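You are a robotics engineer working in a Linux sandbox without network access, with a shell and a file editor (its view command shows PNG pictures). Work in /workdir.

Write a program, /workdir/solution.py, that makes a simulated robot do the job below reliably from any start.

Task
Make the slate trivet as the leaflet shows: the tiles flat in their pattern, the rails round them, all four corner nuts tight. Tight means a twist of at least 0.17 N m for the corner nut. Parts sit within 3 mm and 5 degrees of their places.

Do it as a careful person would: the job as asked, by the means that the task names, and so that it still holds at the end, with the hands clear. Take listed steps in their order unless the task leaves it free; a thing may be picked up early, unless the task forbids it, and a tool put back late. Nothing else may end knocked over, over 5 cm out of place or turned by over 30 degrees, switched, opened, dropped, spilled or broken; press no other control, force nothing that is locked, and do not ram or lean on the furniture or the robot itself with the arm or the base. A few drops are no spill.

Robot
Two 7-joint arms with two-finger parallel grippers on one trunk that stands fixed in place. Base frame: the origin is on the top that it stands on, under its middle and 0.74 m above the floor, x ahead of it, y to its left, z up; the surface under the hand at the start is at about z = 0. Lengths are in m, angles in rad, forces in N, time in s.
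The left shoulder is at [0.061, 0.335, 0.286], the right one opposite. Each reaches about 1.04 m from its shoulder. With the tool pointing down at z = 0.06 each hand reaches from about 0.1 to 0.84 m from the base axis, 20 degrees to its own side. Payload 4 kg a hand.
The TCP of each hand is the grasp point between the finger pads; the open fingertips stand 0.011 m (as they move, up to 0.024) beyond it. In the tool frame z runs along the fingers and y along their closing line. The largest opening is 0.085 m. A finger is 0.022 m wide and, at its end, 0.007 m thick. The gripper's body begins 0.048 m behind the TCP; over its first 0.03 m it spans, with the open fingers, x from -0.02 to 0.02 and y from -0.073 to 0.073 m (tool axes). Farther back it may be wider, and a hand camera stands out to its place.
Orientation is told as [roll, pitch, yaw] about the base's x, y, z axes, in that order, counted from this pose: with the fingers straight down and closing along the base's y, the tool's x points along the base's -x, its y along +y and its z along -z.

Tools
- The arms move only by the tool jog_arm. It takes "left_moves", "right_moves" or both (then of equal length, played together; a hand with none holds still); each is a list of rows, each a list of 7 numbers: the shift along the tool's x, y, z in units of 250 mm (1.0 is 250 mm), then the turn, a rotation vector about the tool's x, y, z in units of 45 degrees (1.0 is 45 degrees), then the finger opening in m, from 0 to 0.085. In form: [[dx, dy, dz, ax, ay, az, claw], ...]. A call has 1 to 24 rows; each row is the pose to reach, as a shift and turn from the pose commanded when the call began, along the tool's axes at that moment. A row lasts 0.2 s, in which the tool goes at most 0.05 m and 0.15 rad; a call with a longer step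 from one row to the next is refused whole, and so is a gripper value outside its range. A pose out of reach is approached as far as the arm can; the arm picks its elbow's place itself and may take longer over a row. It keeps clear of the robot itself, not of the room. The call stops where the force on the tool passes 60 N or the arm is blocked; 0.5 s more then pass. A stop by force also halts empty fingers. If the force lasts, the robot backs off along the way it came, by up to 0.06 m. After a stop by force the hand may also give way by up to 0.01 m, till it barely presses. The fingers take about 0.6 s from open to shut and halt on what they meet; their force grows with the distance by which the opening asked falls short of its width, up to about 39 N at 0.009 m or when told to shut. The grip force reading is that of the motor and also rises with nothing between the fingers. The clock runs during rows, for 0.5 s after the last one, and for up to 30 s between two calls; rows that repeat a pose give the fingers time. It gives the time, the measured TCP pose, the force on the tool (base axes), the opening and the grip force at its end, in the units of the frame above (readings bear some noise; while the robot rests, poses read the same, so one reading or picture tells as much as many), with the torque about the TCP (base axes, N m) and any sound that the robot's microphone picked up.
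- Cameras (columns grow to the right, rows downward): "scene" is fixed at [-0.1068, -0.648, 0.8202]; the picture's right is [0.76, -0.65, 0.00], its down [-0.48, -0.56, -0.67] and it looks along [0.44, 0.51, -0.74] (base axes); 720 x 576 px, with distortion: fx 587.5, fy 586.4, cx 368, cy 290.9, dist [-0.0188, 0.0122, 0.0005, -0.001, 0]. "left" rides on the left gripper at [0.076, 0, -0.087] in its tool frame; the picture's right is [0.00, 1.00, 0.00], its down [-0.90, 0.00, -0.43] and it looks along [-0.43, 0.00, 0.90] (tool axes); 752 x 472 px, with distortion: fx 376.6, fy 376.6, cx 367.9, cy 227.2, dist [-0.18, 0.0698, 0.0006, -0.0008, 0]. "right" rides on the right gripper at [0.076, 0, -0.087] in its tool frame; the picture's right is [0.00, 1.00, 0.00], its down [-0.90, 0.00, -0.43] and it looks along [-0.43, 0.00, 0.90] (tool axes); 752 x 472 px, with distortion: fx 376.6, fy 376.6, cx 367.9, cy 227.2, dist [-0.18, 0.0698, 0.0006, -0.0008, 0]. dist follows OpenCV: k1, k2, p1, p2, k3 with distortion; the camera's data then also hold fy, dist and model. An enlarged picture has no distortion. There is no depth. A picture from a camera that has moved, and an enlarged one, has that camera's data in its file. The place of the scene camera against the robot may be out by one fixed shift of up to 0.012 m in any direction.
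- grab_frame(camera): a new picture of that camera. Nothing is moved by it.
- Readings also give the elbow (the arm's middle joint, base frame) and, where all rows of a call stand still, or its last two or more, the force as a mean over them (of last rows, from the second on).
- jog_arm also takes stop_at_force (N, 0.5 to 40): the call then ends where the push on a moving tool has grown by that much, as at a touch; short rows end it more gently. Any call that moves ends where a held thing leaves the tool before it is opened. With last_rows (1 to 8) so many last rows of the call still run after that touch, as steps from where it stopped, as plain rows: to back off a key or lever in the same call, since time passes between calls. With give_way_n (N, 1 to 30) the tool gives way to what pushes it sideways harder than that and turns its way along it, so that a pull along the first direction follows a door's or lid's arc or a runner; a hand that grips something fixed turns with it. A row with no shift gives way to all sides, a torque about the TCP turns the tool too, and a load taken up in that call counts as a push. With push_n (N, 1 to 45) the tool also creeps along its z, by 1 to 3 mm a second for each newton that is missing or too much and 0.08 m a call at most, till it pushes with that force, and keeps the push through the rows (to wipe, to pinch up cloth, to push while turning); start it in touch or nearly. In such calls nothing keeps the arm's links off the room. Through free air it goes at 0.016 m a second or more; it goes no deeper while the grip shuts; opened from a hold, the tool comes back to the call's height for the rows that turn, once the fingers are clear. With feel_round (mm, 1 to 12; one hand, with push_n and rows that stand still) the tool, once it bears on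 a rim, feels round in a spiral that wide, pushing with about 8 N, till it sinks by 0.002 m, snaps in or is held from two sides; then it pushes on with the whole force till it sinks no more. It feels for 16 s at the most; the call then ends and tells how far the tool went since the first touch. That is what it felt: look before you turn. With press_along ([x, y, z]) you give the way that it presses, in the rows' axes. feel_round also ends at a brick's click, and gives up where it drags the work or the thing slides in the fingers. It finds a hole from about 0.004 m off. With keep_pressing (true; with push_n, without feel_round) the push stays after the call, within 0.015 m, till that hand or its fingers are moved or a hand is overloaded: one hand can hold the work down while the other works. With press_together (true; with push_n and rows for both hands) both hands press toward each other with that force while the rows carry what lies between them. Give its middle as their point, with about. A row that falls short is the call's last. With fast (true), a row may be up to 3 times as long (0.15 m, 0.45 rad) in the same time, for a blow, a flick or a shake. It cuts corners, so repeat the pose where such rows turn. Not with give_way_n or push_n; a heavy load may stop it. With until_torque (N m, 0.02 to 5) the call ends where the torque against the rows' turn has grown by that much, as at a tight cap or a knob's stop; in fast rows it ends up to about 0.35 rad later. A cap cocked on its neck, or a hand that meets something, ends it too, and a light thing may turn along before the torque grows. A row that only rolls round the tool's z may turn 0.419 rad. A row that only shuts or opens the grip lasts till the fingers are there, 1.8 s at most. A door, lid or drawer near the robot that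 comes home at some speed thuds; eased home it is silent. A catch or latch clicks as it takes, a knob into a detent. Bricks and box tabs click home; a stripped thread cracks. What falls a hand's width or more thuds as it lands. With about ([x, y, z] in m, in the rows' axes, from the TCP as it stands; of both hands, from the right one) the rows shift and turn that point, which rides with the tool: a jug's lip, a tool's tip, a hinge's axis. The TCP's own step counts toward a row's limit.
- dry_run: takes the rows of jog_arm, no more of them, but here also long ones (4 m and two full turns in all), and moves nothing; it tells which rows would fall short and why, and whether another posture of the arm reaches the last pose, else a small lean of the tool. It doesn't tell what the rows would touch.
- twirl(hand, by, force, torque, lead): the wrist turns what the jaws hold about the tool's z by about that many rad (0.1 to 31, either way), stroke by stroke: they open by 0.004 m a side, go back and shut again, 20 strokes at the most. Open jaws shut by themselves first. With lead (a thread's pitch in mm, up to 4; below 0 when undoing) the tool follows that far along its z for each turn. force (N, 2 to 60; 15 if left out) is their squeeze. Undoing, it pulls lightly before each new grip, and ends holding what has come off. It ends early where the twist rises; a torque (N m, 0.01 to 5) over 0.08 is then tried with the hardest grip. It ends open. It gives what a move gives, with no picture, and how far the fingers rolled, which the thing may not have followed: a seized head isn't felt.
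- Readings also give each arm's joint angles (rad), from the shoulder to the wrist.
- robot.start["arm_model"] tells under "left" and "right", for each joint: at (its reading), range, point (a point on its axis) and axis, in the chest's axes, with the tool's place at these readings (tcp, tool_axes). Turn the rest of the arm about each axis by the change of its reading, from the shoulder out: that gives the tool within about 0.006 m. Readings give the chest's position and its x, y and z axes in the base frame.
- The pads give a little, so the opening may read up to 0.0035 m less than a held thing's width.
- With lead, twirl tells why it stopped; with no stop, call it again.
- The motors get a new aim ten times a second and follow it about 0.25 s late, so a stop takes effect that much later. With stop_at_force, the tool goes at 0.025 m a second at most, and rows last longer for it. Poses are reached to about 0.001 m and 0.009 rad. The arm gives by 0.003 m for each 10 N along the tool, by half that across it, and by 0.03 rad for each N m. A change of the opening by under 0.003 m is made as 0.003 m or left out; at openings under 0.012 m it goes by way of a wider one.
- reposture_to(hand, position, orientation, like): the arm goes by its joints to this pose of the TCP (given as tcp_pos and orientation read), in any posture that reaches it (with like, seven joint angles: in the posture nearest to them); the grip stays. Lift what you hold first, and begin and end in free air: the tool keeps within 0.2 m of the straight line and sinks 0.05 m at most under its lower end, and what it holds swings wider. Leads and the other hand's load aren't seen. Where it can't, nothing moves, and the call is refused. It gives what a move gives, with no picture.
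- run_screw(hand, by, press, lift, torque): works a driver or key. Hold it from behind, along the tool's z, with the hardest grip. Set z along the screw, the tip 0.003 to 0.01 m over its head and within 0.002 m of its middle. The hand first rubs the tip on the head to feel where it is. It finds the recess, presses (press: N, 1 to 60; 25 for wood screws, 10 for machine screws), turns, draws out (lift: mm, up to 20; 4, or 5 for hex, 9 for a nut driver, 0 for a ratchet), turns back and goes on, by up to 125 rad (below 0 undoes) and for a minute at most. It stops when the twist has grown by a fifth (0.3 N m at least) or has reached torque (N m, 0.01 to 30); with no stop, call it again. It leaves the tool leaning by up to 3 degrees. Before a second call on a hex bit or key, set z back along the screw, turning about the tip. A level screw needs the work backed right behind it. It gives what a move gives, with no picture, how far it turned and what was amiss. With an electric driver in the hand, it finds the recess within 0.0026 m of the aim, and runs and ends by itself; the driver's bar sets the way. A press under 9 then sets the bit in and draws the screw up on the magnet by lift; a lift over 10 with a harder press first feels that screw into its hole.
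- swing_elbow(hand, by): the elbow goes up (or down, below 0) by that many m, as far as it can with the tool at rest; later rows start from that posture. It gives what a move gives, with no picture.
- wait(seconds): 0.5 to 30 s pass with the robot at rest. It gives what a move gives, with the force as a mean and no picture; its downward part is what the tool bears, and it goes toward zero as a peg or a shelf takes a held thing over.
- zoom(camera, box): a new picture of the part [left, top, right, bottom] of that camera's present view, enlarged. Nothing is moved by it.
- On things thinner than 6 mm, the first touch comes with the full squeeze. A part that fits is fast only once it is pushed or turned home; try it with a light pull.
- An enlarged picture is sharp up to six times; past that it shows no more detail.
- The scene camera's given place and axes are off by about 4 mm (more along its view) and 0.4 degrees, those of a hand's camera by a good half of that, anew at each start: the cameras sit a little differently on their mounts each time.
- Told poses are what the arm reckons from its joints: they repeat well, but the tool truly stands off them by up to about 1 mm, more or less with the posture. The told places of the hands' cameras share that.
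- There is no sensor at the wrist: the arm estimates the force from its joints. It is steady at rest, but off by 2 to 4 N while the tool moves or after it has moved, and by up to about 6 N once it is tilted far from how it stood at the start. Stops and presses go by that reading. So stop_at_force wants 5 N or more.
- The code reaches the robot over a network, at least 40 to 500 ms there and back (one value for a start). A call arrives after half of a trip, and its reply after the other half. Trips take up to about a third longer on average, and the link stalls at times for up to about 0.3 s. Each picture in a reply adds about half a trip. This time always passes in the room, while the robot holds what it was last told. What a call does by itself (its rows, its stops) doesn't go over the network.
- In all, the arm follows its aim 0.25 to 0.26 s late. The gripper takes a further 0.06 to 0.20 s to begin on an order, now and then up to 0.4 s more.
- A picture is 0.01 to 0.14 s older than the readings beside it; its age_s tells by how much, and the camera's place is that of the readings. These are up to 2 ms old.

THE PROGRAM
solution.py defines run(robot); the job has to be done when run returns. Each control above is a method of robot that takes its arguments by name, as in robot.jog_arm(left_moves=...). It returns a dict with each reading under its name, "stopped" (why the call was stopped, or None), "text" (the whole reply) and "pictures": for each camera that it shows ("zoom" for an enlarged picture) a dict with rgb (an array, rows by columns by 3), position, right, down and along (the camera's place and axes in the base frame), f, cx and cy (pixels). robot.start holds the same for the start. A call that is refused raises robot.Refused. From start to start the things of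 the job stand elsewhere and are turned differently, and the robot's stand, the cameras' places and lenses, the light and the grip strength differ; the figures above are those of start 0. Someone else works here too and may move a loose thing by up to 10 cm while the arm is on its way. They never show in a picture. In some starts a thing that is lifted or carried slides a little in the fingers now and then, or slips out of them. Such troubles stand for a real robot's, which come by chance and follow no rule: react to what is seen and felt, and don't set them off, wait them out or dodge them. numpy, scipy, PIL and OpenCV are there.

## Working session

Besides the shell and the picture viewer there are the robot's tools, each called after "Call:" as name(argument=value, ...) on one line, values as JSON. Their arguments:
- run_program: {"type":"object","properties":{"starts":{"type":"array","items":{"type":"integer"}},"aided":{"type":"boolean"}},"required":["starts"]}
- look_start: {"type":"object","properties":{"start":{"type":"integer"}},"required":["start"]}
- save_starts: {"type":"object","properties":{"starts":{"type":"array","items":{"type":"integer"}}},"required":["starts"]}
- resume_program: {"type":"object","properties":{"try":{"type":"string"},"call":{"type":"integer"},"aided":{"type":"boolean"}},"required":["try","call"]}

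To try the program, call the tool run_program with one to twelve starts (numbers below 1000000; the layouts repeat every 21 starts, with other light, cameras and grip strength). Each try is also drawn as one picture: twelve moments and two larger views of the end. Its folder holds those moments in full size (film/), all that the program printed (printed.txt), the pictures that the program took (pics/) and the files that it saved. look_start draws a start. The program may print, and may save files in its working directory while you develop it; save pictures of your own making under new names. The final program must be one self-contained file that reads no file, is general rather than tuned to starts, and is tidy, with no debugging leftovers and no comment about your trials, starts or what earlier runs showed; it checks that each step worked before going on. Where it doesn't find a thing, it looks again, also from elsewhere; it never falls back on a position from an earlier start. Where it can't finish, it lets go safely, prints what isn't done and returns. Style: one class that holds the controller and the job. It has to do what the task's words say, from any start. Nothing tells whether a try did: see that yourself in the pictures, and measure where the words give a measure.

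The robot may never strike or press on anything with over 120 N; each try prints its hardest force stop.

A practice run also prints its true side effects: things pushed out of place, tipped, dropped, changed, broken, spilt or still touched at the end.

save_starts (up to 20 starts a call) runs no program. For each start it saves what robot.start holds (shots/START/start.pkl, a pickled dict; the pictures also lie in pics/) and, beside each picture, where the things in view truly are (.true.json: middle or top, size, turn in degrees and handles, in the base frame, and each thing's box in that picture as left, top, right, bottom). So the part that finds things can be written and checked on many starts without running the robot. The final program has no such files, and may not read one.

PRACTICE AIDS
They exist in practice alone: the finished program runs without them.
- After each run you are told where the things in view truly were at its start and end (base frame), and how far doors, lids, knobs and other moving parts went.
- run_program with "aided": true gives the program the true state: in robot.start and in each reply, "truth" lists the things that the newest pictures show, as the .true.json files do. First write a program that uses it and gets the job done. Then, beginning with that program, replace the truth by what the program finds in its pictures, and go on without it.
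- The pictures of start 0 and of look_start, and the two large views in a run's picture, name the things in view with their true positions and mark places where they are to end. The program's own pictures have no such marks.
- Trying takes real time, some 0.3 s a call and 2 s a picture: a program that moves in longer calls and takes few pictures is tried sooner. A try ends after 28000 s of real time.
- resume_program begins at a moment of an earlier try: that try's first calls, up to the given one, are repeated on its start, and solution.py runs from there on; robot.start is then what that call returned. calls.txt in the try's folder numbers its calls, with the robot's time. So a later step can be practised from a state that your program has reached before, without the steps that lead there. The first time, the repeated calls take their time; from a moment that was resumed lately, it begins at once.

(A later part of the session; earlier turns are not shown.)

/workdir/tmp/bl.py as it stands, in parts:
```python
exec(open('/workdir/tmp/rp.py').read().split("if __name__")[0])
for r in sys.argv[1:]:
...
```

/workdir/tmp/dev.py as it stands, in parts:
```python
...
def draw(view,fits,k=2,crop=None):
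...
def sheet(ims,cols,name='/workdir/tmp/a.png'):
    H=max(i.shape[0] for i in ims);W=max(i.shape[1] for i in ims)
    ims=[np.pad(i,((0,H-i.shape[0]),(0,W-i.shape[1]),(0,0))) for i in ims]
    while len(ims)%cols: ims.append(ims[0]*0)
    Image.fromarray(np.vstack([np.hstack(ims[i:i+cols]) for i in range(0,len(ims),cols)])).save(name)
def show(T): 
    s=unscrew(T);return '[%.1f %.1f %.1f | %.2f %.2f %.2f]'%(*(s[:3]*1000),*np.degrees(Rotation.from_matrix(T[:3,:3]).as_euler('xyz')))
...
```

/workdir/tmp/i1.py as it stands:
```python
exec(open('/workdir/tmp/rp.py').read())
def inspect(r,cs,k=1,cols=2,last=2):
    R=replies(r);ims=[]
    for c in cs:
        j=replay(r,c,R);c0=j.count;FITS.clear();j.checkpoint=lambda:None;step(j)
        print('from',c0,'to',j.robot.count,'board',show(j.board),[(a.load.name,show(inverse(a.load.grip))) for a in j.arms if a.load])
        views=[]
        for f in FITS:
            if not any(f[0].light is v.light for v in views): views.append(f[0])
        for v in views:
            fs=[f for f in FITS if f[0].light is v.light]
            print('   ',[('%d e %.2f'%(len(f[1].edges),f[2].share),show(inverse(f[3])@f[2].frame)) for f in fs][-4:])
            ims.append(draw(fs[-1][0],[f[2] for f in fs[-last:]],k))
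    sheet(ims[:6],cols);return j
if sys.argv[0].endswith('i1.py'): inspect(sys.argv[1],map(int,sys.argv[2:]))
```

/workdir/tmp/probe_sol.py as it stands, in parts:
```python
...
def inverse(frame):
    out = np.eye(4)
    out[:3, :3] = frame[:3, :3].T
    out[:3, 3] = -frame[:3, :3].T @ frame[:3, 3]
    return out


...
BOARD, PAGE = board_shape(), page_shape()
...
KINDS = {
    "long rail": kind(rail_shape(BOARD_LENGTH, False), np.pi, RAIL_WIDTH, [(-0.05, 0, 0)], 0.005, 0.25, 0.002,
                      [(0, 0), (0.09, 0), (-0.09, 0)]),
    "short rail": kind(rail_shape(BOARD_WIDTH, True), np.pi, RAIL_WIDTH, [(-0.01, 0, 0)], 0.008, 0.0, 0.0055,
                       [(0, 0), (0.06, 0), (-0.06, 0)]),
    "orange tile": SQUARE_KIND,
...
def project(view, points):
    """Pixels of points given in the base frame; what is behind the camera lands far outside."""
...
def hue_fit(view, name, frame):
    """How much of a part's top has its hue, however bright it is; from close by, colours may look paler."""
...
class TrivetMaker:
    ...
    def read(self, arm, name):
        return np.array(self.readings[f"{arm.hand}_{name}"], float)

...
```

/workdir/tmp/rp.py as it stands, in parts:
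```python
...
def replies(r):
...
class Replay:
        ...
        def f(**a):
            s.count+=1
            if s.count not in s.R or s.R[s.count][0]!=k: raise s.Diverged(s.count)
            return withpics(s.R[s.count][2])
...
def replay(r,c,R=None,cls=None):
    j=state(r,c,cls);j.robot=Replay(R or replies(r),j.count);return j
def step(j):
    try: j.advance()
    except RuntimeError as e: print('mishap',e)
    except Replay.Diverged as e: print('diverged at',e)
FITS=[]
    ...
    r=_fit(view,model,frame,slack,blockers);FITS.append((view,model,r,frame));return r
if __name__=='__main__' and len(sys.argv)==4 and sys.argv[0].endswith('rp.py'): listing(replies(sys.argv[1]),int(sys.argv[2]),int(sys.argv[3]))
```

```bash
cd /workdir; cat > tmp/i3.py <<'E'
exec(open('/workdir/tmp/i1.py').read().split("if sys.argv[0].endswith('i1")[0])
ims=[]
for a in sys.argv[1:]:
    r,c=a.split(':');c=int(c);R=replies(r);j=replay(r,c-1,R);FITS.clear();step(j)
    v=FITS[-1][0];fs=[f for f in FITS if f[0].light is v.light and len(f[1].edges)<400 and f[1] is not BOARD]
    fs=[f for f in fs if f[1] is FITS[-1][1]]
    name=next(n for n in KINDS if KINDS[n].shape is FITS[-1][1]) if any(KINDS[n].shape is FITS[-1][1] for n in KINDS) else None
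    print(a,[('%.2f w%.2f n%d'%(f[2].share,f[2].whole,f[2].seen),'hue',[round(float(hue_fit(v,n,f[2].frame)),2) for n in KINDS if KINDS[n].shape is f[1]],show(inverse(j.board)@f[2].frame)) for f in fs])
    b=max(fs,key=lambda f:f[2].share)[2];p=project(v,b.frame[:3,3]).astype(int)
    v.rgb=255*(v.rgb/255)**.6
    x0,y0=np.clip(p[0]-190,0,752-380),np.clip(p[1]-150,0,472-280)
    ims.append(draw(v,[b],2,(x0,y0,x0+380,y0+280)))
sheet(ims,2)
E
python tmp/i3.py 21_2:366 21_4:287 21_7:406 21_8:391 21_9:364 21_20:614
```

```text
mishap the black tile isn't where it was
21_2:366 [('1.00 w0.18 n6', 'hue', [0.98, 1.0], '[-90.3 -35.5 -0.0 | 0.00 0.00 179.96]'), ('1.00 w0.18 n6', 'hue', [0.98, 1.0], '[-90.3 -35.5 -0.0 | 0.00 0.00 179.98]')]
mishap the black tile isn't where it was
21_4:287 [('1.00 w0.18 n6', 'hue', [0.67, 1.0], '[88.9 36.4 0.0 | -0.00 0.00 0.01]'), ('1.00 w0.18 n6', 'hue', [0.64, 1.0], '[88.8 36.3 -0.5 | -0.03 0.09 0.05]'), ('1.00 w0.18 n6', 'hue', [0.67, 1.0], '[88.9 36.5 0.0 | -0.00 -0.00 -0.02]'), ('1.00 w0.18 n6', 'hue', [0.64, 1.0], '[88.8 36.3 -0.5 | -0.03 0.09 0.01]')]
mishap the grey tile isn't where it was
21_7:406 [('0.50 w0.35 n12', 'hue', [1.0, 1.0], '[-88.7 35.4 0.0 | -0.00 -0.00 179.68]'), ('0.35 w0.68 n23', 'hue', [0.62, 0.62], '[-107.5 35.5 -0.1 | 0.10 -0.16 179.16]'), ('0.50 w0.35 n12', 'hue', [1.0, 1.0], '[-88.7 35.4 -0.0 | 0.00 0.00 179.66]'), ('0.29 w0.62 n21', 'hue', [0.62, 0.62], '[-107.5 35.5 -0.2 | 0.10 -0.16 179.16]')]
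mishap the black tile isn't where it was
21_8:391 [('0.59 w0.65 n22', 'hue', [0.36, 0.96], '[89.2 35.1 -0.0 | 0.00 -0.00 -0.29]'), ('0.55 w0.59 n20', 'hue', [0.36, 0.96], '[89.2 35.1 -0.0 | 0.00 0.00 -0.31]')]
mishap the black tile isn't where it was
21_9:364 [('1.00 w0.18 n6', 'hue', [0.95, 1.0], '[88.0 36.0 0.0 | 0.00 0.00 0.13]'), ('1.00 w0.18 n6', 'hue', [0.95, 1.0], '[88.0 36.1 0.1 | 0.02 0.18 0.08]'), ('1.00 w0.18 n6', 'hue', [0.95, 1.0], '[88.0 36.0 0.0 | -0.00 0.00 0.14]'), ('0.50 w0.35 n12', 'hue', [0.95, 1.0], '[88.0 33.6 0.2 | 0.02 0.18 -0.04]')]
mishap the orange tile isn't where it was
21_20:614 [('1.00 w0.28 n9', 'hue', [0.99, 0.0], '[-0.3 35.3 0.0 | -0.00 0.00 45.09]'), ('0.67 w0.28 n9', 'hue', [0.99, 0.0], '[-0.3 35.3 0.0 | -0.00 0.00 45.09]')]
```

View /workdir/tmp/a.png

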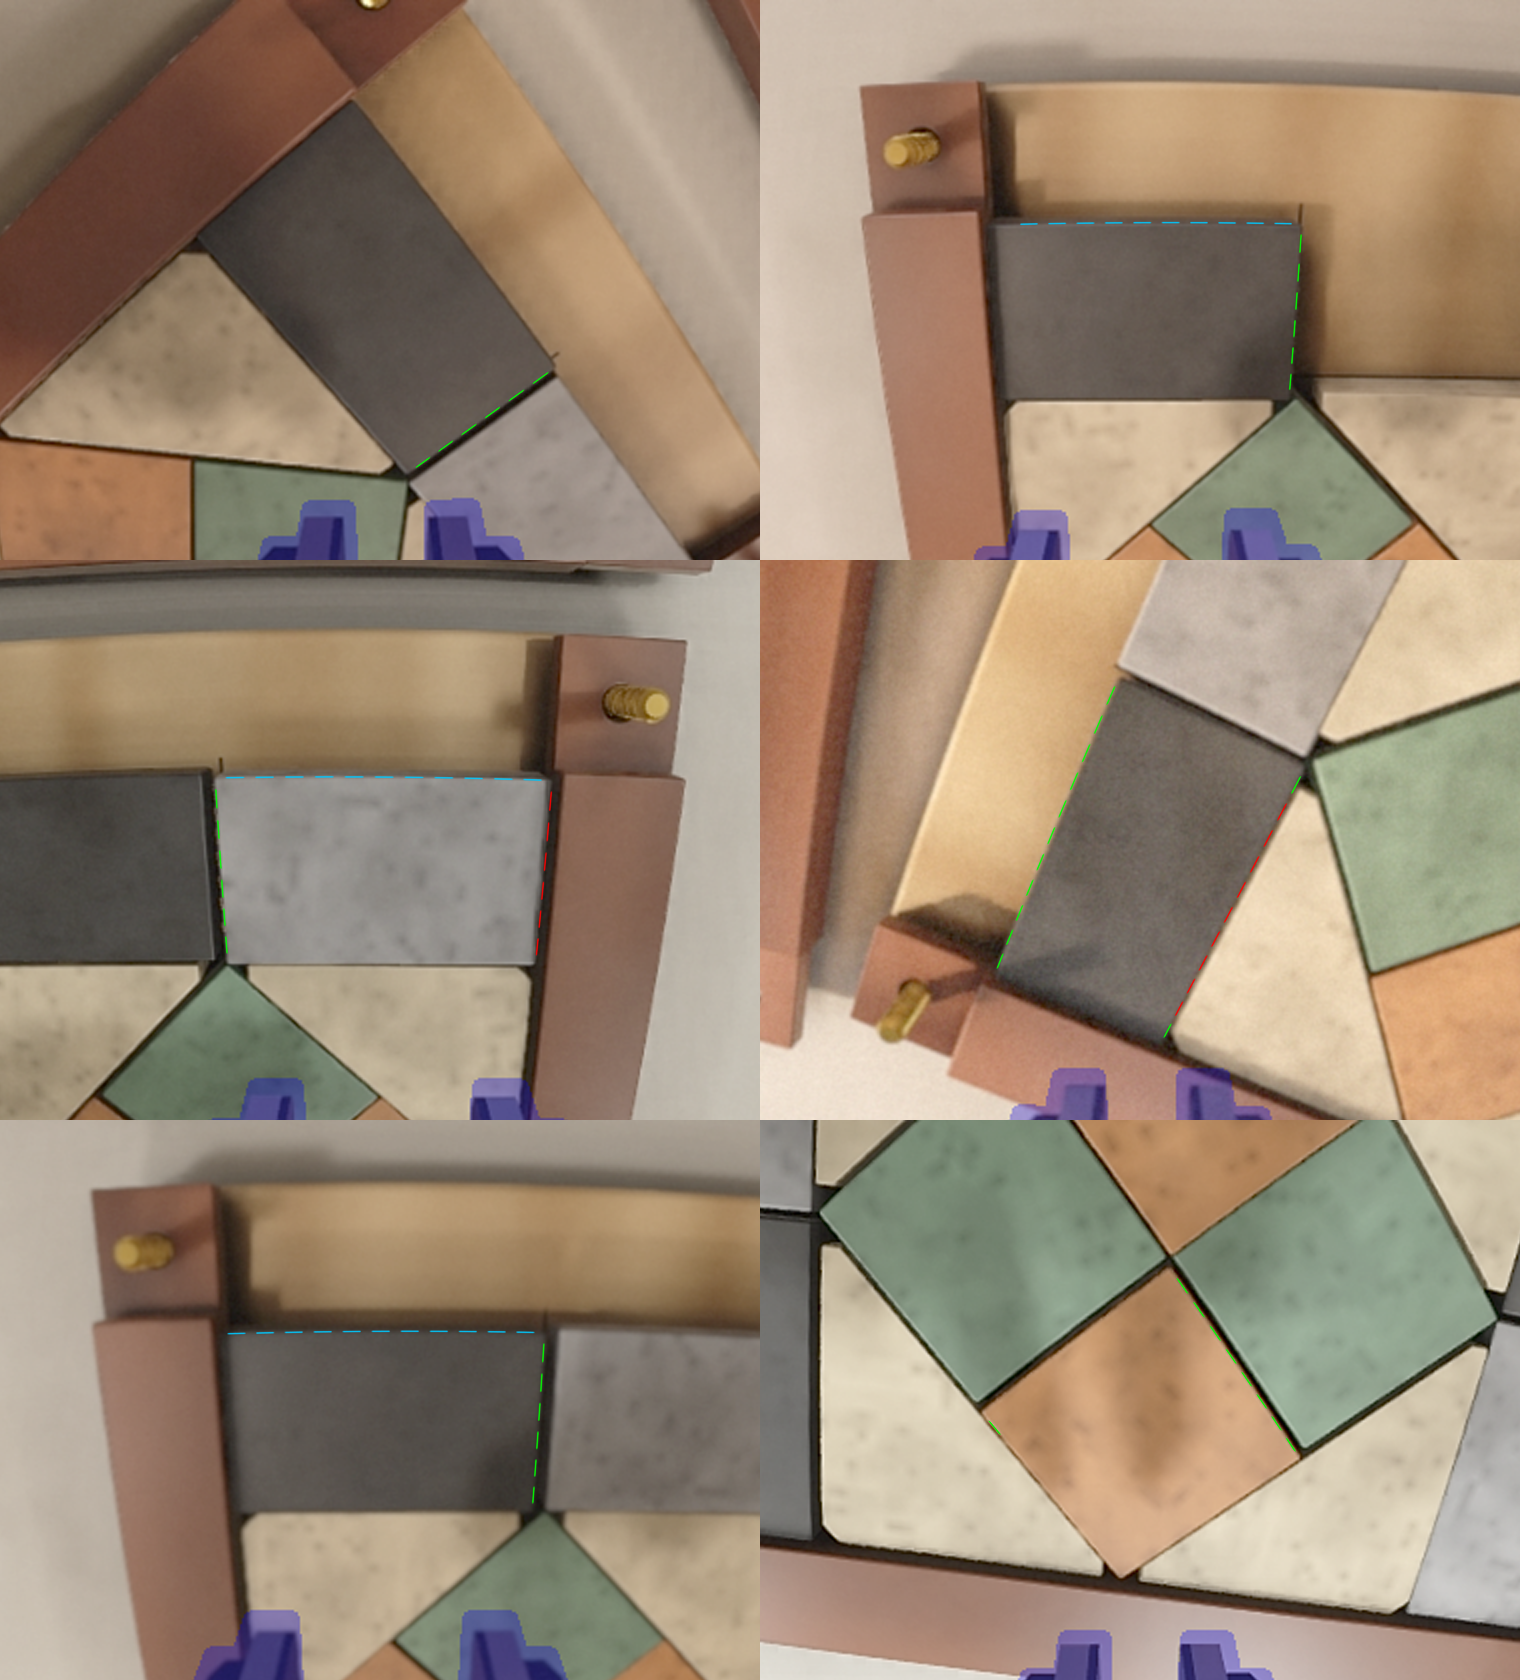

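```bash
cd /workdir; grep -H "slipped" runs/*/printed.txt | cut -c1-160; for s in 11 13 15 18 20 0; do echo == $s; grep -v "laid,\|blocked" runs/021_start$s/printed.txt | cut -c1-160 | head -30; done
```

```text
runs/021_start15/printed.txt:  180.0 s  [76] the orange tile slipped out of the right hand
runs/021_start15/printed.txt:  363.6 s  [183] the beige tile slipped out of the right hand
runs/021_start2/printed.txt:  152.0 s  [62] the long rail slipped out of the right hand
== 11
  423.0 s  [249] the fingers did not close on the beige tile as they should
  430.3 s  [254] the beige tile isn't where it was
  497.4 s  [296] the black tile isn't where it was
  582.4 s  [333] the top of the black tile isn't felt where it should be
  591.9 s  [341] the top of the black tile isn't felt where it should be
  601.1 s  [349] the top of the black tile isn't felt where it should be
  610.7 s  [357] the top of the black tile isn't felt where it should be
  620.4 s  [365] the top of the black tile isn't felt where it should be
  629.6 s  [373] the top of the black tile isn't felt where it should be
  639.0 s  [381] the top of the black tile isn't felt where it should be
  648.3 s  [389] the top of the black tile isn't felt where it should be
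  658.0 s  [397] the top of the black tile isn't felt where it should be
  667.6 s  [405] the top of the black tile isn't felt where it should be
  677.1 s  [413] the top of the black tile isn't felt where it should be
  686.7 s  [421] the top of the black tile isn't felt where it should be
  686.7 s  [421] giving up: too much has gone wrong with this step
  690.7 s  [424] not done: black tile, black tile, grey tile, grey tile, short rail, short rail, nut, nut, nut, nut
== 13
  434.9 s  [269] giving up: too much has gone wrong with this step
  443.8 s  [273] not done: beige tile, black tile, black tile, grey tile, grey tile, short rail, short rail, nut, nut, nut, nut
== 15
  180.0 s  [76] the orange tile slipped out of the right hand
  336.7 s  [174] the right hand has no clear way
  363.6 s  [183] the beige tile slipped out of the right hand
  621.9 s  [340] the top of the grey tile isn't felt where it should be
  698.8 s  [390] the black tile needs a closer look
  922.2 s  [457] nut tight
  977.7 s  [479] the nut isn't on its stud
 1012.2 s  [503] the nut stopped 13 mm above its place
 1025.6 s  [515] the nut stopped 14 mm above its place
 1039.1 s  [527] the nut stopped 13 mm above its place
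 1053.1 s  [539] the nut stopped 17 mm above its place
 1080.8 s  [561] the nut stopped 12 mm above its place
 1094.1 s  [573] the nut stopped 14 mm above its place
 1107.5 s  [585] the nut stopped 15 mm above its place
 1121.2 s  [597] the nut stopped 16 mm above its place
 1150.5 s  [621] the nut stopped 14 mm above its place
 1158.0 s  [628] the nut stopped 14 mm above its place
 1171.4 s  [640] the nut stopped 15 mm above its place
 1184.8 s  [652] the nut stopped 16 mm above its place
 1184.8 s  [652] giving up: too much has gone wrong with this step
 1198.0 s  [662] not done: nut, nut, nut
== 18
  136.3 s  [69] the fingers did not close on the orange tile as they should
  782.9 s  [439] nut tight
 1000.0 s  [487] nut tight
 1197.5 s  [533] nut tight
 1419.5 s  [595] nut tight
 1429.9 s  [600] the trivet is finished
== 20
  101.2 s  [37] the left hand fell short of its aim
  109.8 s  [40] the left hand fell short of its aim
  262.5 s  [140] the left hand was stopped: stopped in row 8 (left hand): the force on the tool passed its limit at 63 N (the readings are from after the stop);
  378.1 s  [219] the beige tile isn't where it was
  574.5 s  [329] the grey tile stopped 12 mm above its place
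  583.1 s  [337] the grey tile stopped 3 mm above its place
  660.7 s  [386] the black tile needs a closer look
  695.2 s  [412] the orange tile needs a closer look
  909.9 s  [472] nut tight
 1113.1 s  [518] nut tight
 1322.3 s  [564] nut tight
 1518.9 s  [608] nut tight
 1527.8 s  [612] the orange tile needs a closer look
 1529.9 s  [614] the orange tile isn't where it was
 1735.9 s  [729] giving up: too much has gone wrong with this step
 1737.1 s  [730] not done: orange tile
== 0
  552.1 s  [358] the beige tile needs a closer look
  552.1 s  [358] the black tile needs a closer look
  683.7 s  [481] the black tile needs a closer look
  923.4 s  [569] nut tight
 1116.2 s  [611] nut tight
 1318.7 s  [657] nut tight
 1531.2 s  [714] nut tight
 1539.7 s  [718] the black tile needs a closer look
 1546.0 s  [722] the fingers met something on the way down beside the black tile
 1550.7 s  [726] the trivet is finished
```

```bash
cd /workdir; python tmp/rp.py 21_2 54 66 | cut -c1-260; python tmp/rp.py 21_15 70 80| cut -c1-260; python tmp/rp.py 21_15 172 186| cut -c1-260; python - <<'E'
exec(open('/workdir/tmp/rp.py').read().split("if __name__")[0])
R=replies('21_15');print(R[76][2]['text'][:1500])
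E
```

```text
54 137.3 repo r 0  [329.1 -77.9 159.7 | -0.11 0.00 -95.80] op 0.0852 gf 0 F [-1.  -0.4  0.5] Tz 0.06  
55 139.6 jog_ r 8  [182.9 82.2 279.9 | 0.17 -0.17 -38.10] op 0.0852 gf 0 F [-0.3 -0.9  0.9] Tz 0.03  
56 139.6 grab r 0  [182.9 82.2 279.9 | 0.17 -0.17 -38.10] op 0.0852 gf 0 F [-0.3 -0.9  0.9] Tz 0.03  ['072_right.png']
57 144.2 jog_ r 7  [256.3 32.2 98.4 | -0.11 -0.17 -88.41] op 0.0564 gf 0 F [0.1 0.2 0.1] Tz 0.00  
58 144.2 grab r 0  [256.3 32.2 98.4 | -0.11 -0.17 -88.41] op 0.0564 gf 0 F [0.1 0.2 0.1] Tz 0.00  ['075_right.png']
59 146.6 jog_ r 2  [255.9 32.1 50.4 | 0.00 -0.29 -88.18] op 0.0424 gf 0 F [ 0.3 -0.7  0.8] Tz 0.12  
60 148.3 jog_ r 5 {'stop_at_force': 8} [255.9 31.8 28.7 | 0.00 -0.29 -88.18] op 0.0424 gf 0 F [ 0.  -1.2  0.1] Tz -0.02  
61 149.6 jog_ r 1  [255.9 31.8 28.8 | 0.00 -0.17 -88.81] op 0.0260 gf 33 F [-0.3 -1.1  0.4] Tz 0.00  
62 152.0 jog_ r 9  [415.9 60.9 93.5 | -0.11 -0.11 -91.50] op 0.0000 gf 26 F [0.7 0.1 0. ] Tz 0.00 stopped in row 8 (right hand): the held thing left the tool; the commanded pose is now the measured one 
63 153.2 wait r 0 {'seconds': 0.5} [415.8 60.8 93.4 | -0.17 -0.11 -91.50] op 0.0000 gf 26 F [ 0.5  0.3 -0.2] Tz 0.00  
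64 156.5 repo l 0  [358.2 295.5 298.0 | 0.00 0.00 133.10] op 0.0852 gf 0 F [-0.1  2.2  0.4] Tz -0.12  
65 157.6 jog_ r 1  [415.7 60.8 93.4 | -0.17 -0.11 -91.50] op 0.0081 gf 0 F [ 0.5  0.2 -0.3] Tz -0.01  
66 159.6 jog_ r 5  [306.3 22.5 200.2 | 0.40 0.00 -56.26] op 0.0852 gf 0 F [1.1 0.5 0.7] Tz 0.06  
70 169.6 jog_ l 14  [374.9 380.3 372.9 | 0.00 -0.17 -102.27] op 0.0852 gf 0 F [ 1.2 -0.6 -0.5] Tz 0.00  
71 172.4 jog_ r 9  [250.4 95.4 92.3 | -0.40 -0.29 -0.40] op 0.0784 gf 0 F [-0.1 -1.  -0.1] Tz 0.09  
72 172.4 grab r 0  [250.4 95.4 92.3 | -0.40 -0.29 -0.40] op 0.0784 gf 0 F [-0.1 -1.  -0.1] Tz 0.09  ['095_right.png']
73 174.4 jog_ r 2  [250.6 94.7 44.2 | -0.11 0.00 -0.40] op 0.0644 gf 0 F [-1.  -0.7  0.6] Tz 0.16  
74 176.2 jog_ r 5 {'stop_at_force': 8} [250.7 94.9 23.6 | -0.11 -0.11 -0.40] op 0.0644 gf 0 F [-0.4 -1.3  1.6] Tz 0.28  
75 178.1 jog_ r 1  [250.8 95.0 23.7 | -0.11 -0.11 -0.40] op 0.0484 gf 25 F [-0.5 -1.4  1.6] Tz 0.28  
76 180.0 jog_ r 9  [355.4 34.3 87.6 | 0.00 0.29 -22.52] op 0.0060 gf 3 F [-1.7 -1.3 -0.2] Tz 0.15 stopped in row 6 (right hand): the held thing left the tool; the commanded pose is now the measured one 
77 181.3 wait r 0 {'seconds': 0.5} [355.7 34.2 87.6 | 0.00 0.29 -22.52] op 0.0000 gf 20 F [-0.7 -1.6  0.1] Tz 0.23  
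78 182.5 jog_ r 1  [355.7 34.2 87.6 | 0.00 0.29 -22.52] op 0.0080 gf 0 F [-0.7 -1.6  0.1] Tz 0.21  
79 184.5 jog_ r 5  [306.0 21.9 200.3 | 0.11 0.40 -56.49] op 0.0852 gf 0 F [-1.9 -2.1 -0.3] Tz 0.09  
80 184.5 grab r 0  [306.0 21.9 200.3 | 0.11 0.40 -56.49] op 0.0852 gf 0 F [-1.9 -2.1 -0.3] Tz 0.09  ['104_right.png']
172 335.5 jog_ l 1  [493.8 -38.2 56.5 | -0.17 0.29 134.42] op 0.0144 gf 0 F [ 5.6 -1.2  3. ] Tz 0.05  
173 336.7 jog_ l 2  [467.4 -13.6 94.0 | -0.17 0.23 134.42] op 0.0144 gf 0 F [ 1.4 -2.5  0.1] Tz 0.04  
174 336.7 grab l 0  [467.4 -13.6 94.0 | -0.17 0.23 134.42] op 0.0144 gf 0 F [ 1.4 -2.5  0.1] Tz 0.04  ['208_left.png']
175 340.0 wait r 0 {'seconds': 0.5} [359.6 -381.9 353.3 | 0.00 -0.11 -128.40] op 0.0144 gf 0 F [-1.3 -1.7  0.3] Tz 0.19  
176 344.7 jog_ l 10  [323.1 219.8 304.8 | 0.11 0.00 151.83] op 0.0144 gf 0 F [ 4.7 -2.7 -0.3] Tz 0.03  
177 350.5 jog_ r 24  [735.9 -164.4 113.7 | -3.72 -12.32 130.00] op 0.0756 gf 0 F [0.6 0.1 0.1] Tz 0.20  
178 351.9 jog_ r 3  [732.4 -269.1 96.8 | 0.00 -14.50 120.61] op 0.0756 gf 0 F [-0.3 -1.9  0.3] Tz 0.18  
179 351.9 grab r 0  [732.4 -269.1 96.8 | 0.00 -14.50 120.61] op 0.0756 gf 0 F [-0.3 -1.9  0.3] Tz 0.18  ['214_right.png']
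180 353.8 jog_ r 2  [732.1 -270.2 48.3 | 0.11 -14.38 120.61] op 0.0608 gf 0 F [-1.3 -1.4 -0.2] Tz 0.16  
181 355.6 jog_ r 5 {'stop_at_force': 8} [732.3 -270.3 26.3 | 0.11 -14.38 120.61] op 0.0608 gf 0 F [-1.5 -1.8 -0.7] Tz -0.03  
182 357.5 jog_ r 1  [732.3 -270.3 26.6 | 0.23 -14.38 120.61] op 0.0452 gf 25 F [-1.3 -1.8 -0.7] Tz -0.05  
183 363.6 jog_ r 24  [536.3 133.4 187.1 | -10.60 0.52 -130.98] op 0.0000 gf 20 F [ 0.4 -1.9 -0.4] Tz 0.10 stopped in row 21 (right hand): the held thing left the tool; the commanded pose is now the measured one 
184 364.9 wait r 0 {'seconds': 0.5} [536.4 133.4 187.2 | -10.49 0.52 -130.98] op 0.0000 gf 20 F [ 0.2 -1.8 -0.1] Tz 0.10  
185 366.3 jog_ r 1  [536.4 133.4 187.1 | -10.49 0.52 -130.98] op 0.0080 gf 0 F [ 0.2 -1.8 -0.1] Tz 0.07  
186 369.4 jog_ l 10  [471.7 489.0 312.4 | 0.11 0.11 -164.61] op 0.0144 gf 0 F [ 2.3 -1.1  0.6] Tz -0.04  
clock: 180.0
left_tcp_pos: [0.3752, 0.379, 0.3734]
left_orientation: [0.002, 0.0, -1.789]
left_ft_force: [2.0, -1.2, 0.3]
left_torque: [0.25, 0.32, 0.04]
left_opening: 0.0852
left_grip_force: 0.0
left_joint angles: [0.318, 0.0, 0.482, 1.646, 0.0, 1.494, -1.19]
left_elbow: [0.0648, 0.335, 0.7071]
right_tcp_pos: [0.3554, 0.0343, 0.0876]
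right_orientation: [0.0, 0.005, -0.393]
right_ft_force: [-1.7, -1.3, -0.2]
right_torque: [0.2, -0.19, 0.15]
right_opening: 0.006
right_grip_force: 2.6
right_joint angles: [0.534, 0.719, -0.552, 1.719, 0.475, 0.841, 1.452]
right_elbow: [0.2998, -0.1962, 0.604]
right joints allow a turn about the tool's z of: [5.934, -2.094]
chest position: [-0.0002, -0.0001, 0.2859]
chest axes: [[1.0, 0.0, 0.0], [0.0, 1.0, 0.0], [0.0, 0.0, 1.0]]
stopped in row 6 (right hand): the held thing left the tool; the commanded pose is now the measured one
```

```bash
cd /workdir; python tmp/rp.py 21_11 322 350 | cut -c1-220; python tmp/rp.py 21_5 532 548 | cut -c1-220;  python tmp/rp.py 21_15 333 350 | cut -c1-220
```

```text
322 556.9 jog_ r 4  [182.9 80.6 281.3 | 0.06 0.00 -175.33] op 0.0851 gf 0 F [ 0.2 -1.   0.1] Tz -0.10  
323 556.9 grab r 0  [182.9 80.6 281.3 | 0.06 0.00 -175.33] op 0.0851 gf 0 F [ 0.2 -1.   0.1] Tz -0.10  ['367_right.png']
324 563.5 jog_ r 19  [619.1 -328.9 278.5 | 0.17 0.11 48.01] op 0.0851 gf 0 F [ 0.2 -2.   1.1] Tz -0.24  
325 563.5 grab r 0  [619.1 -328.9 278.5 | 0.17 0.11 48.01] op 0.0851 gf 0 F [ 0.2 -2.   1.1] Tz -0.24  ['369_right.png']
326 568.9 jog_ r 14  [308.0 -683.1 280.4 | -0.11 -0.17 55.98] op 0.0851 gf 0 F [-2.1 -0.3 -1.6] Tz -0.09  
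327 568.9 grab r 0  [308.0 -683.1 280.4 | -0.11 -0.17 55.98] op 0.0851 gf 0 F [-2.1 -0.3 -1.6] Tz -0.09  ['371_right.png']
328 576.8 jog_ r 24  [887.9 -267.5 78.6 | -0.11 34.38 -168.91] op 0.0139 gf 0 F [ 0.  -2.6  0.3] Tz 0.10  
329 576.8 grab r 0  [887.9 -267.5 78.6 | -0.11 34.38 -168.91] op 0.0139 gf 0 F [ 0.  -2.6  0.3] Tz 0.10  ['373_right.png']
330 580.0 jog_ r 4  [923.6 -259.9 45.0 | 0.00 34.38 -168.91] op 0.0139 gf 0 F [ 0.7 -1.2  0.6] Tz -0.06  
331 581.3 jog_ r 3 {'stop_at_force': 6} [924.5 -260.4 37.1 | 0.00 34.72 -168.91] op 0.0139 gf 0 F [-1.5 -1.1  2.1] Tz -0.02  
332 582.4 jog_ r 2  [923.9 -261.6 74.0 | 0.00 34.43 -168.91] op 0.0139 gf 0 F [-0.7  0.  -0.5] Tz -0.10  
333 582.4 grab r 0  [923.9 -261.6 74.0 | 0.00 34.43 -168.91] op 0.0139 gf 0 F [-0.7  0.  -0.5] Tz -0.10  ['377_right.png']
334 584.2 wait r 0 {'seconds': 0.5} [924.1 -261.3 74.1 | 0.00 34.43 -168.91] op 0.0139 gf 0 F [-0.6  0.1 -0.9] Tz -0.10  
335 585.3 jog_ r 1  [924.7 -261.5 87.8 | 0.00 34.43 -168.91] op 0.0139 gf 0 F [ 0.2  0.1 -0.1] Tz -0.06  
336 586.9 jog_ r 2  [890.9 -268.3 78.8 | -0.11 34.32 -168.91] op 0.0139 gf 0 F [-3.1 -1.6 -0.9] Tz 0.02  
337 586.9 grab r 0  [890.9 -268.3 78.8 | -0.11 34.32 -168.91] op 0.0139 gf 0 F [-3.1 -1.6 -0.9] Tz 0.02  ['382_right.png']
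338 589.3 jog_ r 4  [925.6 -261.3 47.3 | -0.11 34.32 -168.91] op 0.0139 gf 0 F [-0.6 -0.4  0.3] Tz -0.12  
339 590.6 jog_ r 3 {'stop_at_force': 6} [925.8 -261.2 36.9 | 0.00 34.49 -168.91] op 0.0139 gf 0 F [-1.2 -0.8  4.1] Tz -0.06  
340 591.9 jog_ r 2  [923.9 -260.9 73.6 | 0.00 34.21 -168.91] op 0.0139 gf 0 F [-1.5 -1.2 -0.6] Tz -0.07  
341 591.9 grab r 0  [923.9 -260.9 73.6 | 0.00 34.21 -168.91] op 0.0139 gf 0 F [-1.5 -1.2 -0.6] Tz -0.07  ['386_right.png']
342 593.6 wait r 0 {'seconds': 0.5} [924.0 -261.0 73.8 | 0.00 34.21 -168.91] op 0.0139 gf 0 F [-1.5 -1.2 -0.6] Tz -0.07  
343 594.8 jog_ r 1  [924.2 -261.0 88.0 | 0.00 34.32 -168.91] op 0.0139 gf 0 F [-0.4 -2.2 -1.7] Tz 0.08  
344 596.3 jog_ r 2  [890.5 -268.8 79.4 | 0.00 34.43 -168.91] op 0.0139 gf 0 F [ 0.3 -1.2  0.5] Tz -0.04  
345 596.3 grab r 0  [890.5 -268.8 79.4 | 0.00 34.43 -168.91] op 0.0139 gf 0 F [ 0.3 -1.2  0.5] Tz -0.04  ['390_right.png']
346 598.7 jog_ r 4  [924.8 -261.0 47.4 | 0.00 34.43 -168.91] op 0.0139 gf 0 F [-2. -2.  1.] Tz 0.01  
347 600.0 jog_ r 3 {'stop_at_force': 6} [925.5 -260.9 37.0 | 0.00 34.49 -168.91] op 0.0135 gf 0 F [-2.1 -1.6  5.7] Tz -0.03  
348 601.1 jog_ r 2  [924.1 -261.3 73.6 | -0.11 34.21 -168.91] op 0.0139 gf 0 F [ 0.3 -0.1 -0.7] Tz -0.07  
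349 601.1 grab r 0  [924.1 -261.3 73.6 | -0.11 34.21 -168.91] op 0.0139 gf 0 F [ 0.3 -0.1 -0.7] Tz -0.07  ['394_right.png']
350 602.9 wait r 0 {'seconds': 0.5} [924.2 -261.1 73.9 | -0.11 34.21 -168.91] op 0.0139 gf 0 F [ 0.4 -0.1 -1. ] Tz -0.09  
532 822.6 jog_ l 1  [853.1 -44.7 37.9 | 0.00 57.30 173.72] op 0.0135 gf 0 F [1.4 2.5 5.2] Tz -0.45  
533 824.5 jog_ l 3  [795.1 -38.6 74.1 | -0.11 57.24 173.72] op 0.0135 gf 0 F [1.5 1.7 0.6] Tz -0.40  
534 824.5 grab l 0  [795.1 -38.6 74.1 | -0.11 57.24 173.72] op 0.0135 gf 0 F [1.5 1.7 0.6] Tz -0.40  ['585_left.png']
535 828.2 jog_ l 13  [481.7 -30.4 139.5 | 0.17 0.11 108.63] op 0.0853 gf 0 F [0.9 1.9 0.4] Tz 0.02  
536 828.2 grab l 0  [481.7 -30.4 139.5 | 0.17 0.11 108.63] op 0.0853 gf 0 F [0.9 1.9 0.4] Tz 0.02  ['587_left.png']
537 832.0 jog_ l 10  [836.7 -30.1 81.6 | 0.11 34.09 153.50] op 0.0140 gf 0 F [1.4 1.3 0.6] Tz -0.14  
538 832.0 grab l 0  [836.7 -30.1 81.6 | 0.11 34.09 153.50] op 0.0140 gf 0 F [1.4 1.3 0.6] Tz -0.14  ['589_left.png']
539 833.8 jog_ l 3  [868.6 -45.4 49.4 | 0.11 34.32 153.50] op 0.0140 gf 0 F [ 0.8  2.2 -1.3] Tz -0.32  
540 834.9 jog_ l 3 {'stop_at_force': 6} [870.0 -45.7 41.7 | 0.11 34.61 153.50] op 0.0140 gf 0 F [0.9 3.3 5.2] Tz -0.26  
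541 836.6 jog_ l 2  [867.8 -44.3 76.2 | 0.11 34.32 153.50] op 0.0140 gf 0 F [1.7 2.1 0.5] Tz -0.36  
542 836.6 grab l 0  [867.8 -44.3 76.2 | 0.11 34.32 153.50] op 0.0140 gf 0 F [1.7 2.1 0.5] Tz -0.36  ['593_left.png']
543 837.9 wait r 0 {'seconds': 0.5} [461.0 -306.0 360.7 | 0.11 0.11 -150.52] op 0.0853 gf 0 F [-1.2  1.7 -0.1] Tz -0.09  
544 839.4 jog_ l 1  [867.4 -44.2 88.2 | 0.11 34.32 153.50] op 0.0140 gf 0 F [ 1.3  1.7 -0.3] Tz -0.29  
545 840.6 jog_ l 2  [838.6 -29.4 82.5 | 0.11 34.38 153.50] op 0.0140 gf 0 F [2.4 1.  1.2] Tz -0.21  
546 840.6 grab l 0  [838.6 -29.4 82.5 | 0.11 34.38 153.50] op 0.0140 gf 0 F [2.4 1.  1.2] Tz -0.21  ['597_left.png']
547 842.6 jog_ l 3  [870.8 -45.8 55.9 | 0.06 34.72 153.50] op 0.0140 gf 0 F [1.6 0.8 2.1] Tz -0.29  
548 844.2 jog_ l 4 {'stop_at_force': 6} [870.3 -45.6 41.9 | -0.11 34.61 153.38] op 0.0140 gf 0 F [1.4 2.1 1.2] Tz -0.29 stopped in row 4 (left hand): the force on the tool changed by as much as was asked; the commanded p
333 612.4 jog_ r 4  [498.8 -123.3 103.7 | -0.23 0.11 179.79] op 0.0300 gf 0 F [-1.1 -1.2  1.5] Tz 0.18  
334 612.4 grab r 0  [498.8 -123.3 103.7 | -0.23 0.11 179.79] op 0.0300 gf 0 F [-1.1 -1.2  1.5] Tz 0.18  ['379_right.png']
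335 616.0 jog_ r 10  [810.3 -102.4 78.4 | 0.00 34.38 -179.91] op 0.0140 gf 0 F [-1.8  0.3  2.3] Tz 0.32  
336 616.0 grab r 0  [810.3 -102.4 78.4 | 0.00 34.38 -179.91] op 0.0140 gf 0 F [-1.8  0.3  2.3] Tz 0.32  ['381_right.png']
337 619.3 jog_ r 6  [845.9 -102.8 47.0 | -0.29 34.38 164.95] op 0.0140 gf 0 F [-1.   0.6 -0.3] Tz 0.03  
338 620.7 jog_ r 3 {'stop_at_force': 6} [846.5 -102.9 38.0 | -0.29 34.61 164.90] op 0.0144 gf 0 F [-0.7 -0.2  5.2] Tz 0.07  
339 621.9 jog_ r 2  [844.4 -103.7 72.0 | -0.29 34.32 165.01] op 0.0140 gf 0 F [0.  0.6 1. ] Tz 0.05  
340 621.9 grab r 0  [844.4 -103.7 72.0 | -0.29 34.32 165.01] op 0.0140 gf 0 F [0.  0.6 1. ] Tz 0.05  ['386_right.png']
341 623.8 wait r 0 {'seconds': 0.5} [844.8 -103.2 72.7 | -0.29 34.38 165.01] op 0.0140 gf 0 F [0.1 0.3 1.3] Tz 0.11  
342 625.8 repo l 0  [474.0 199.5 347.0 | 0.00 0.11 35.87] op 0.0140 gf 0 F [ 3.1 -0.7  0.7] Tz 0.10  
343 626.8 jog_ r 1  [844.6 -103.4 85.9 | 0.00 34.21 165.18] op 0.0140 gf 0 F [-0.6 -0.4  0.4] Tz 0.17  
344 628.5 jog_ r 3  [811.8 -93.6 79.0 | -0.11 34.32 165.18] op 0.0140 gf 0 F [-0.6 -0.6  1.2] Tz 0.27  
345 628.5 grab r 0  [811.8 -93.6 79.0 | -0.11 34.32 165.18] op 0.0140 gf 0 F [-0.6 -0.6  1.2] Tz 0.27  ['391_right.png']
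346 631.3 jog_ r 4  [846.2 -103.5 47.2 | 0.00 34.32 165.18] op 0.0140 gf 0 F [-0.1  0.6 -0.6] Tz 0.02  
347 633.0 jog_ r 3 {'stop_at_force': 6} [846.8 -103.1 38.0 | -0.11 34.32 165.18] op 0.0140 gf 0 F [-1.1 -0.1  1.1] Tz 0.19 stopped in row 3 (right hand): the force on the tool changed by as much as was asked; the command
348 637.2 jog_ r 17  [726.9 -135.0 38.1 | -0.17 34.49 165.18] op 0.0140 gf 0 F [2.1 1.2 4.1] Tz 0.07  
349 638.6 jog_ r 2  [690.9 -126.3 76.1 | -0.11 34.32 165.18] op 0.0140 gf 0 F [-0.3 -0.5  0.5] Tz 0.01  
350 638.6 grab r 0  [690.9 -126.3 76.1 | -0.11 34.32 165.18] op 0.0140 gf 0 F [-0.3 -0.5  0.5] Tz 0.01  ['396_right.png']
```

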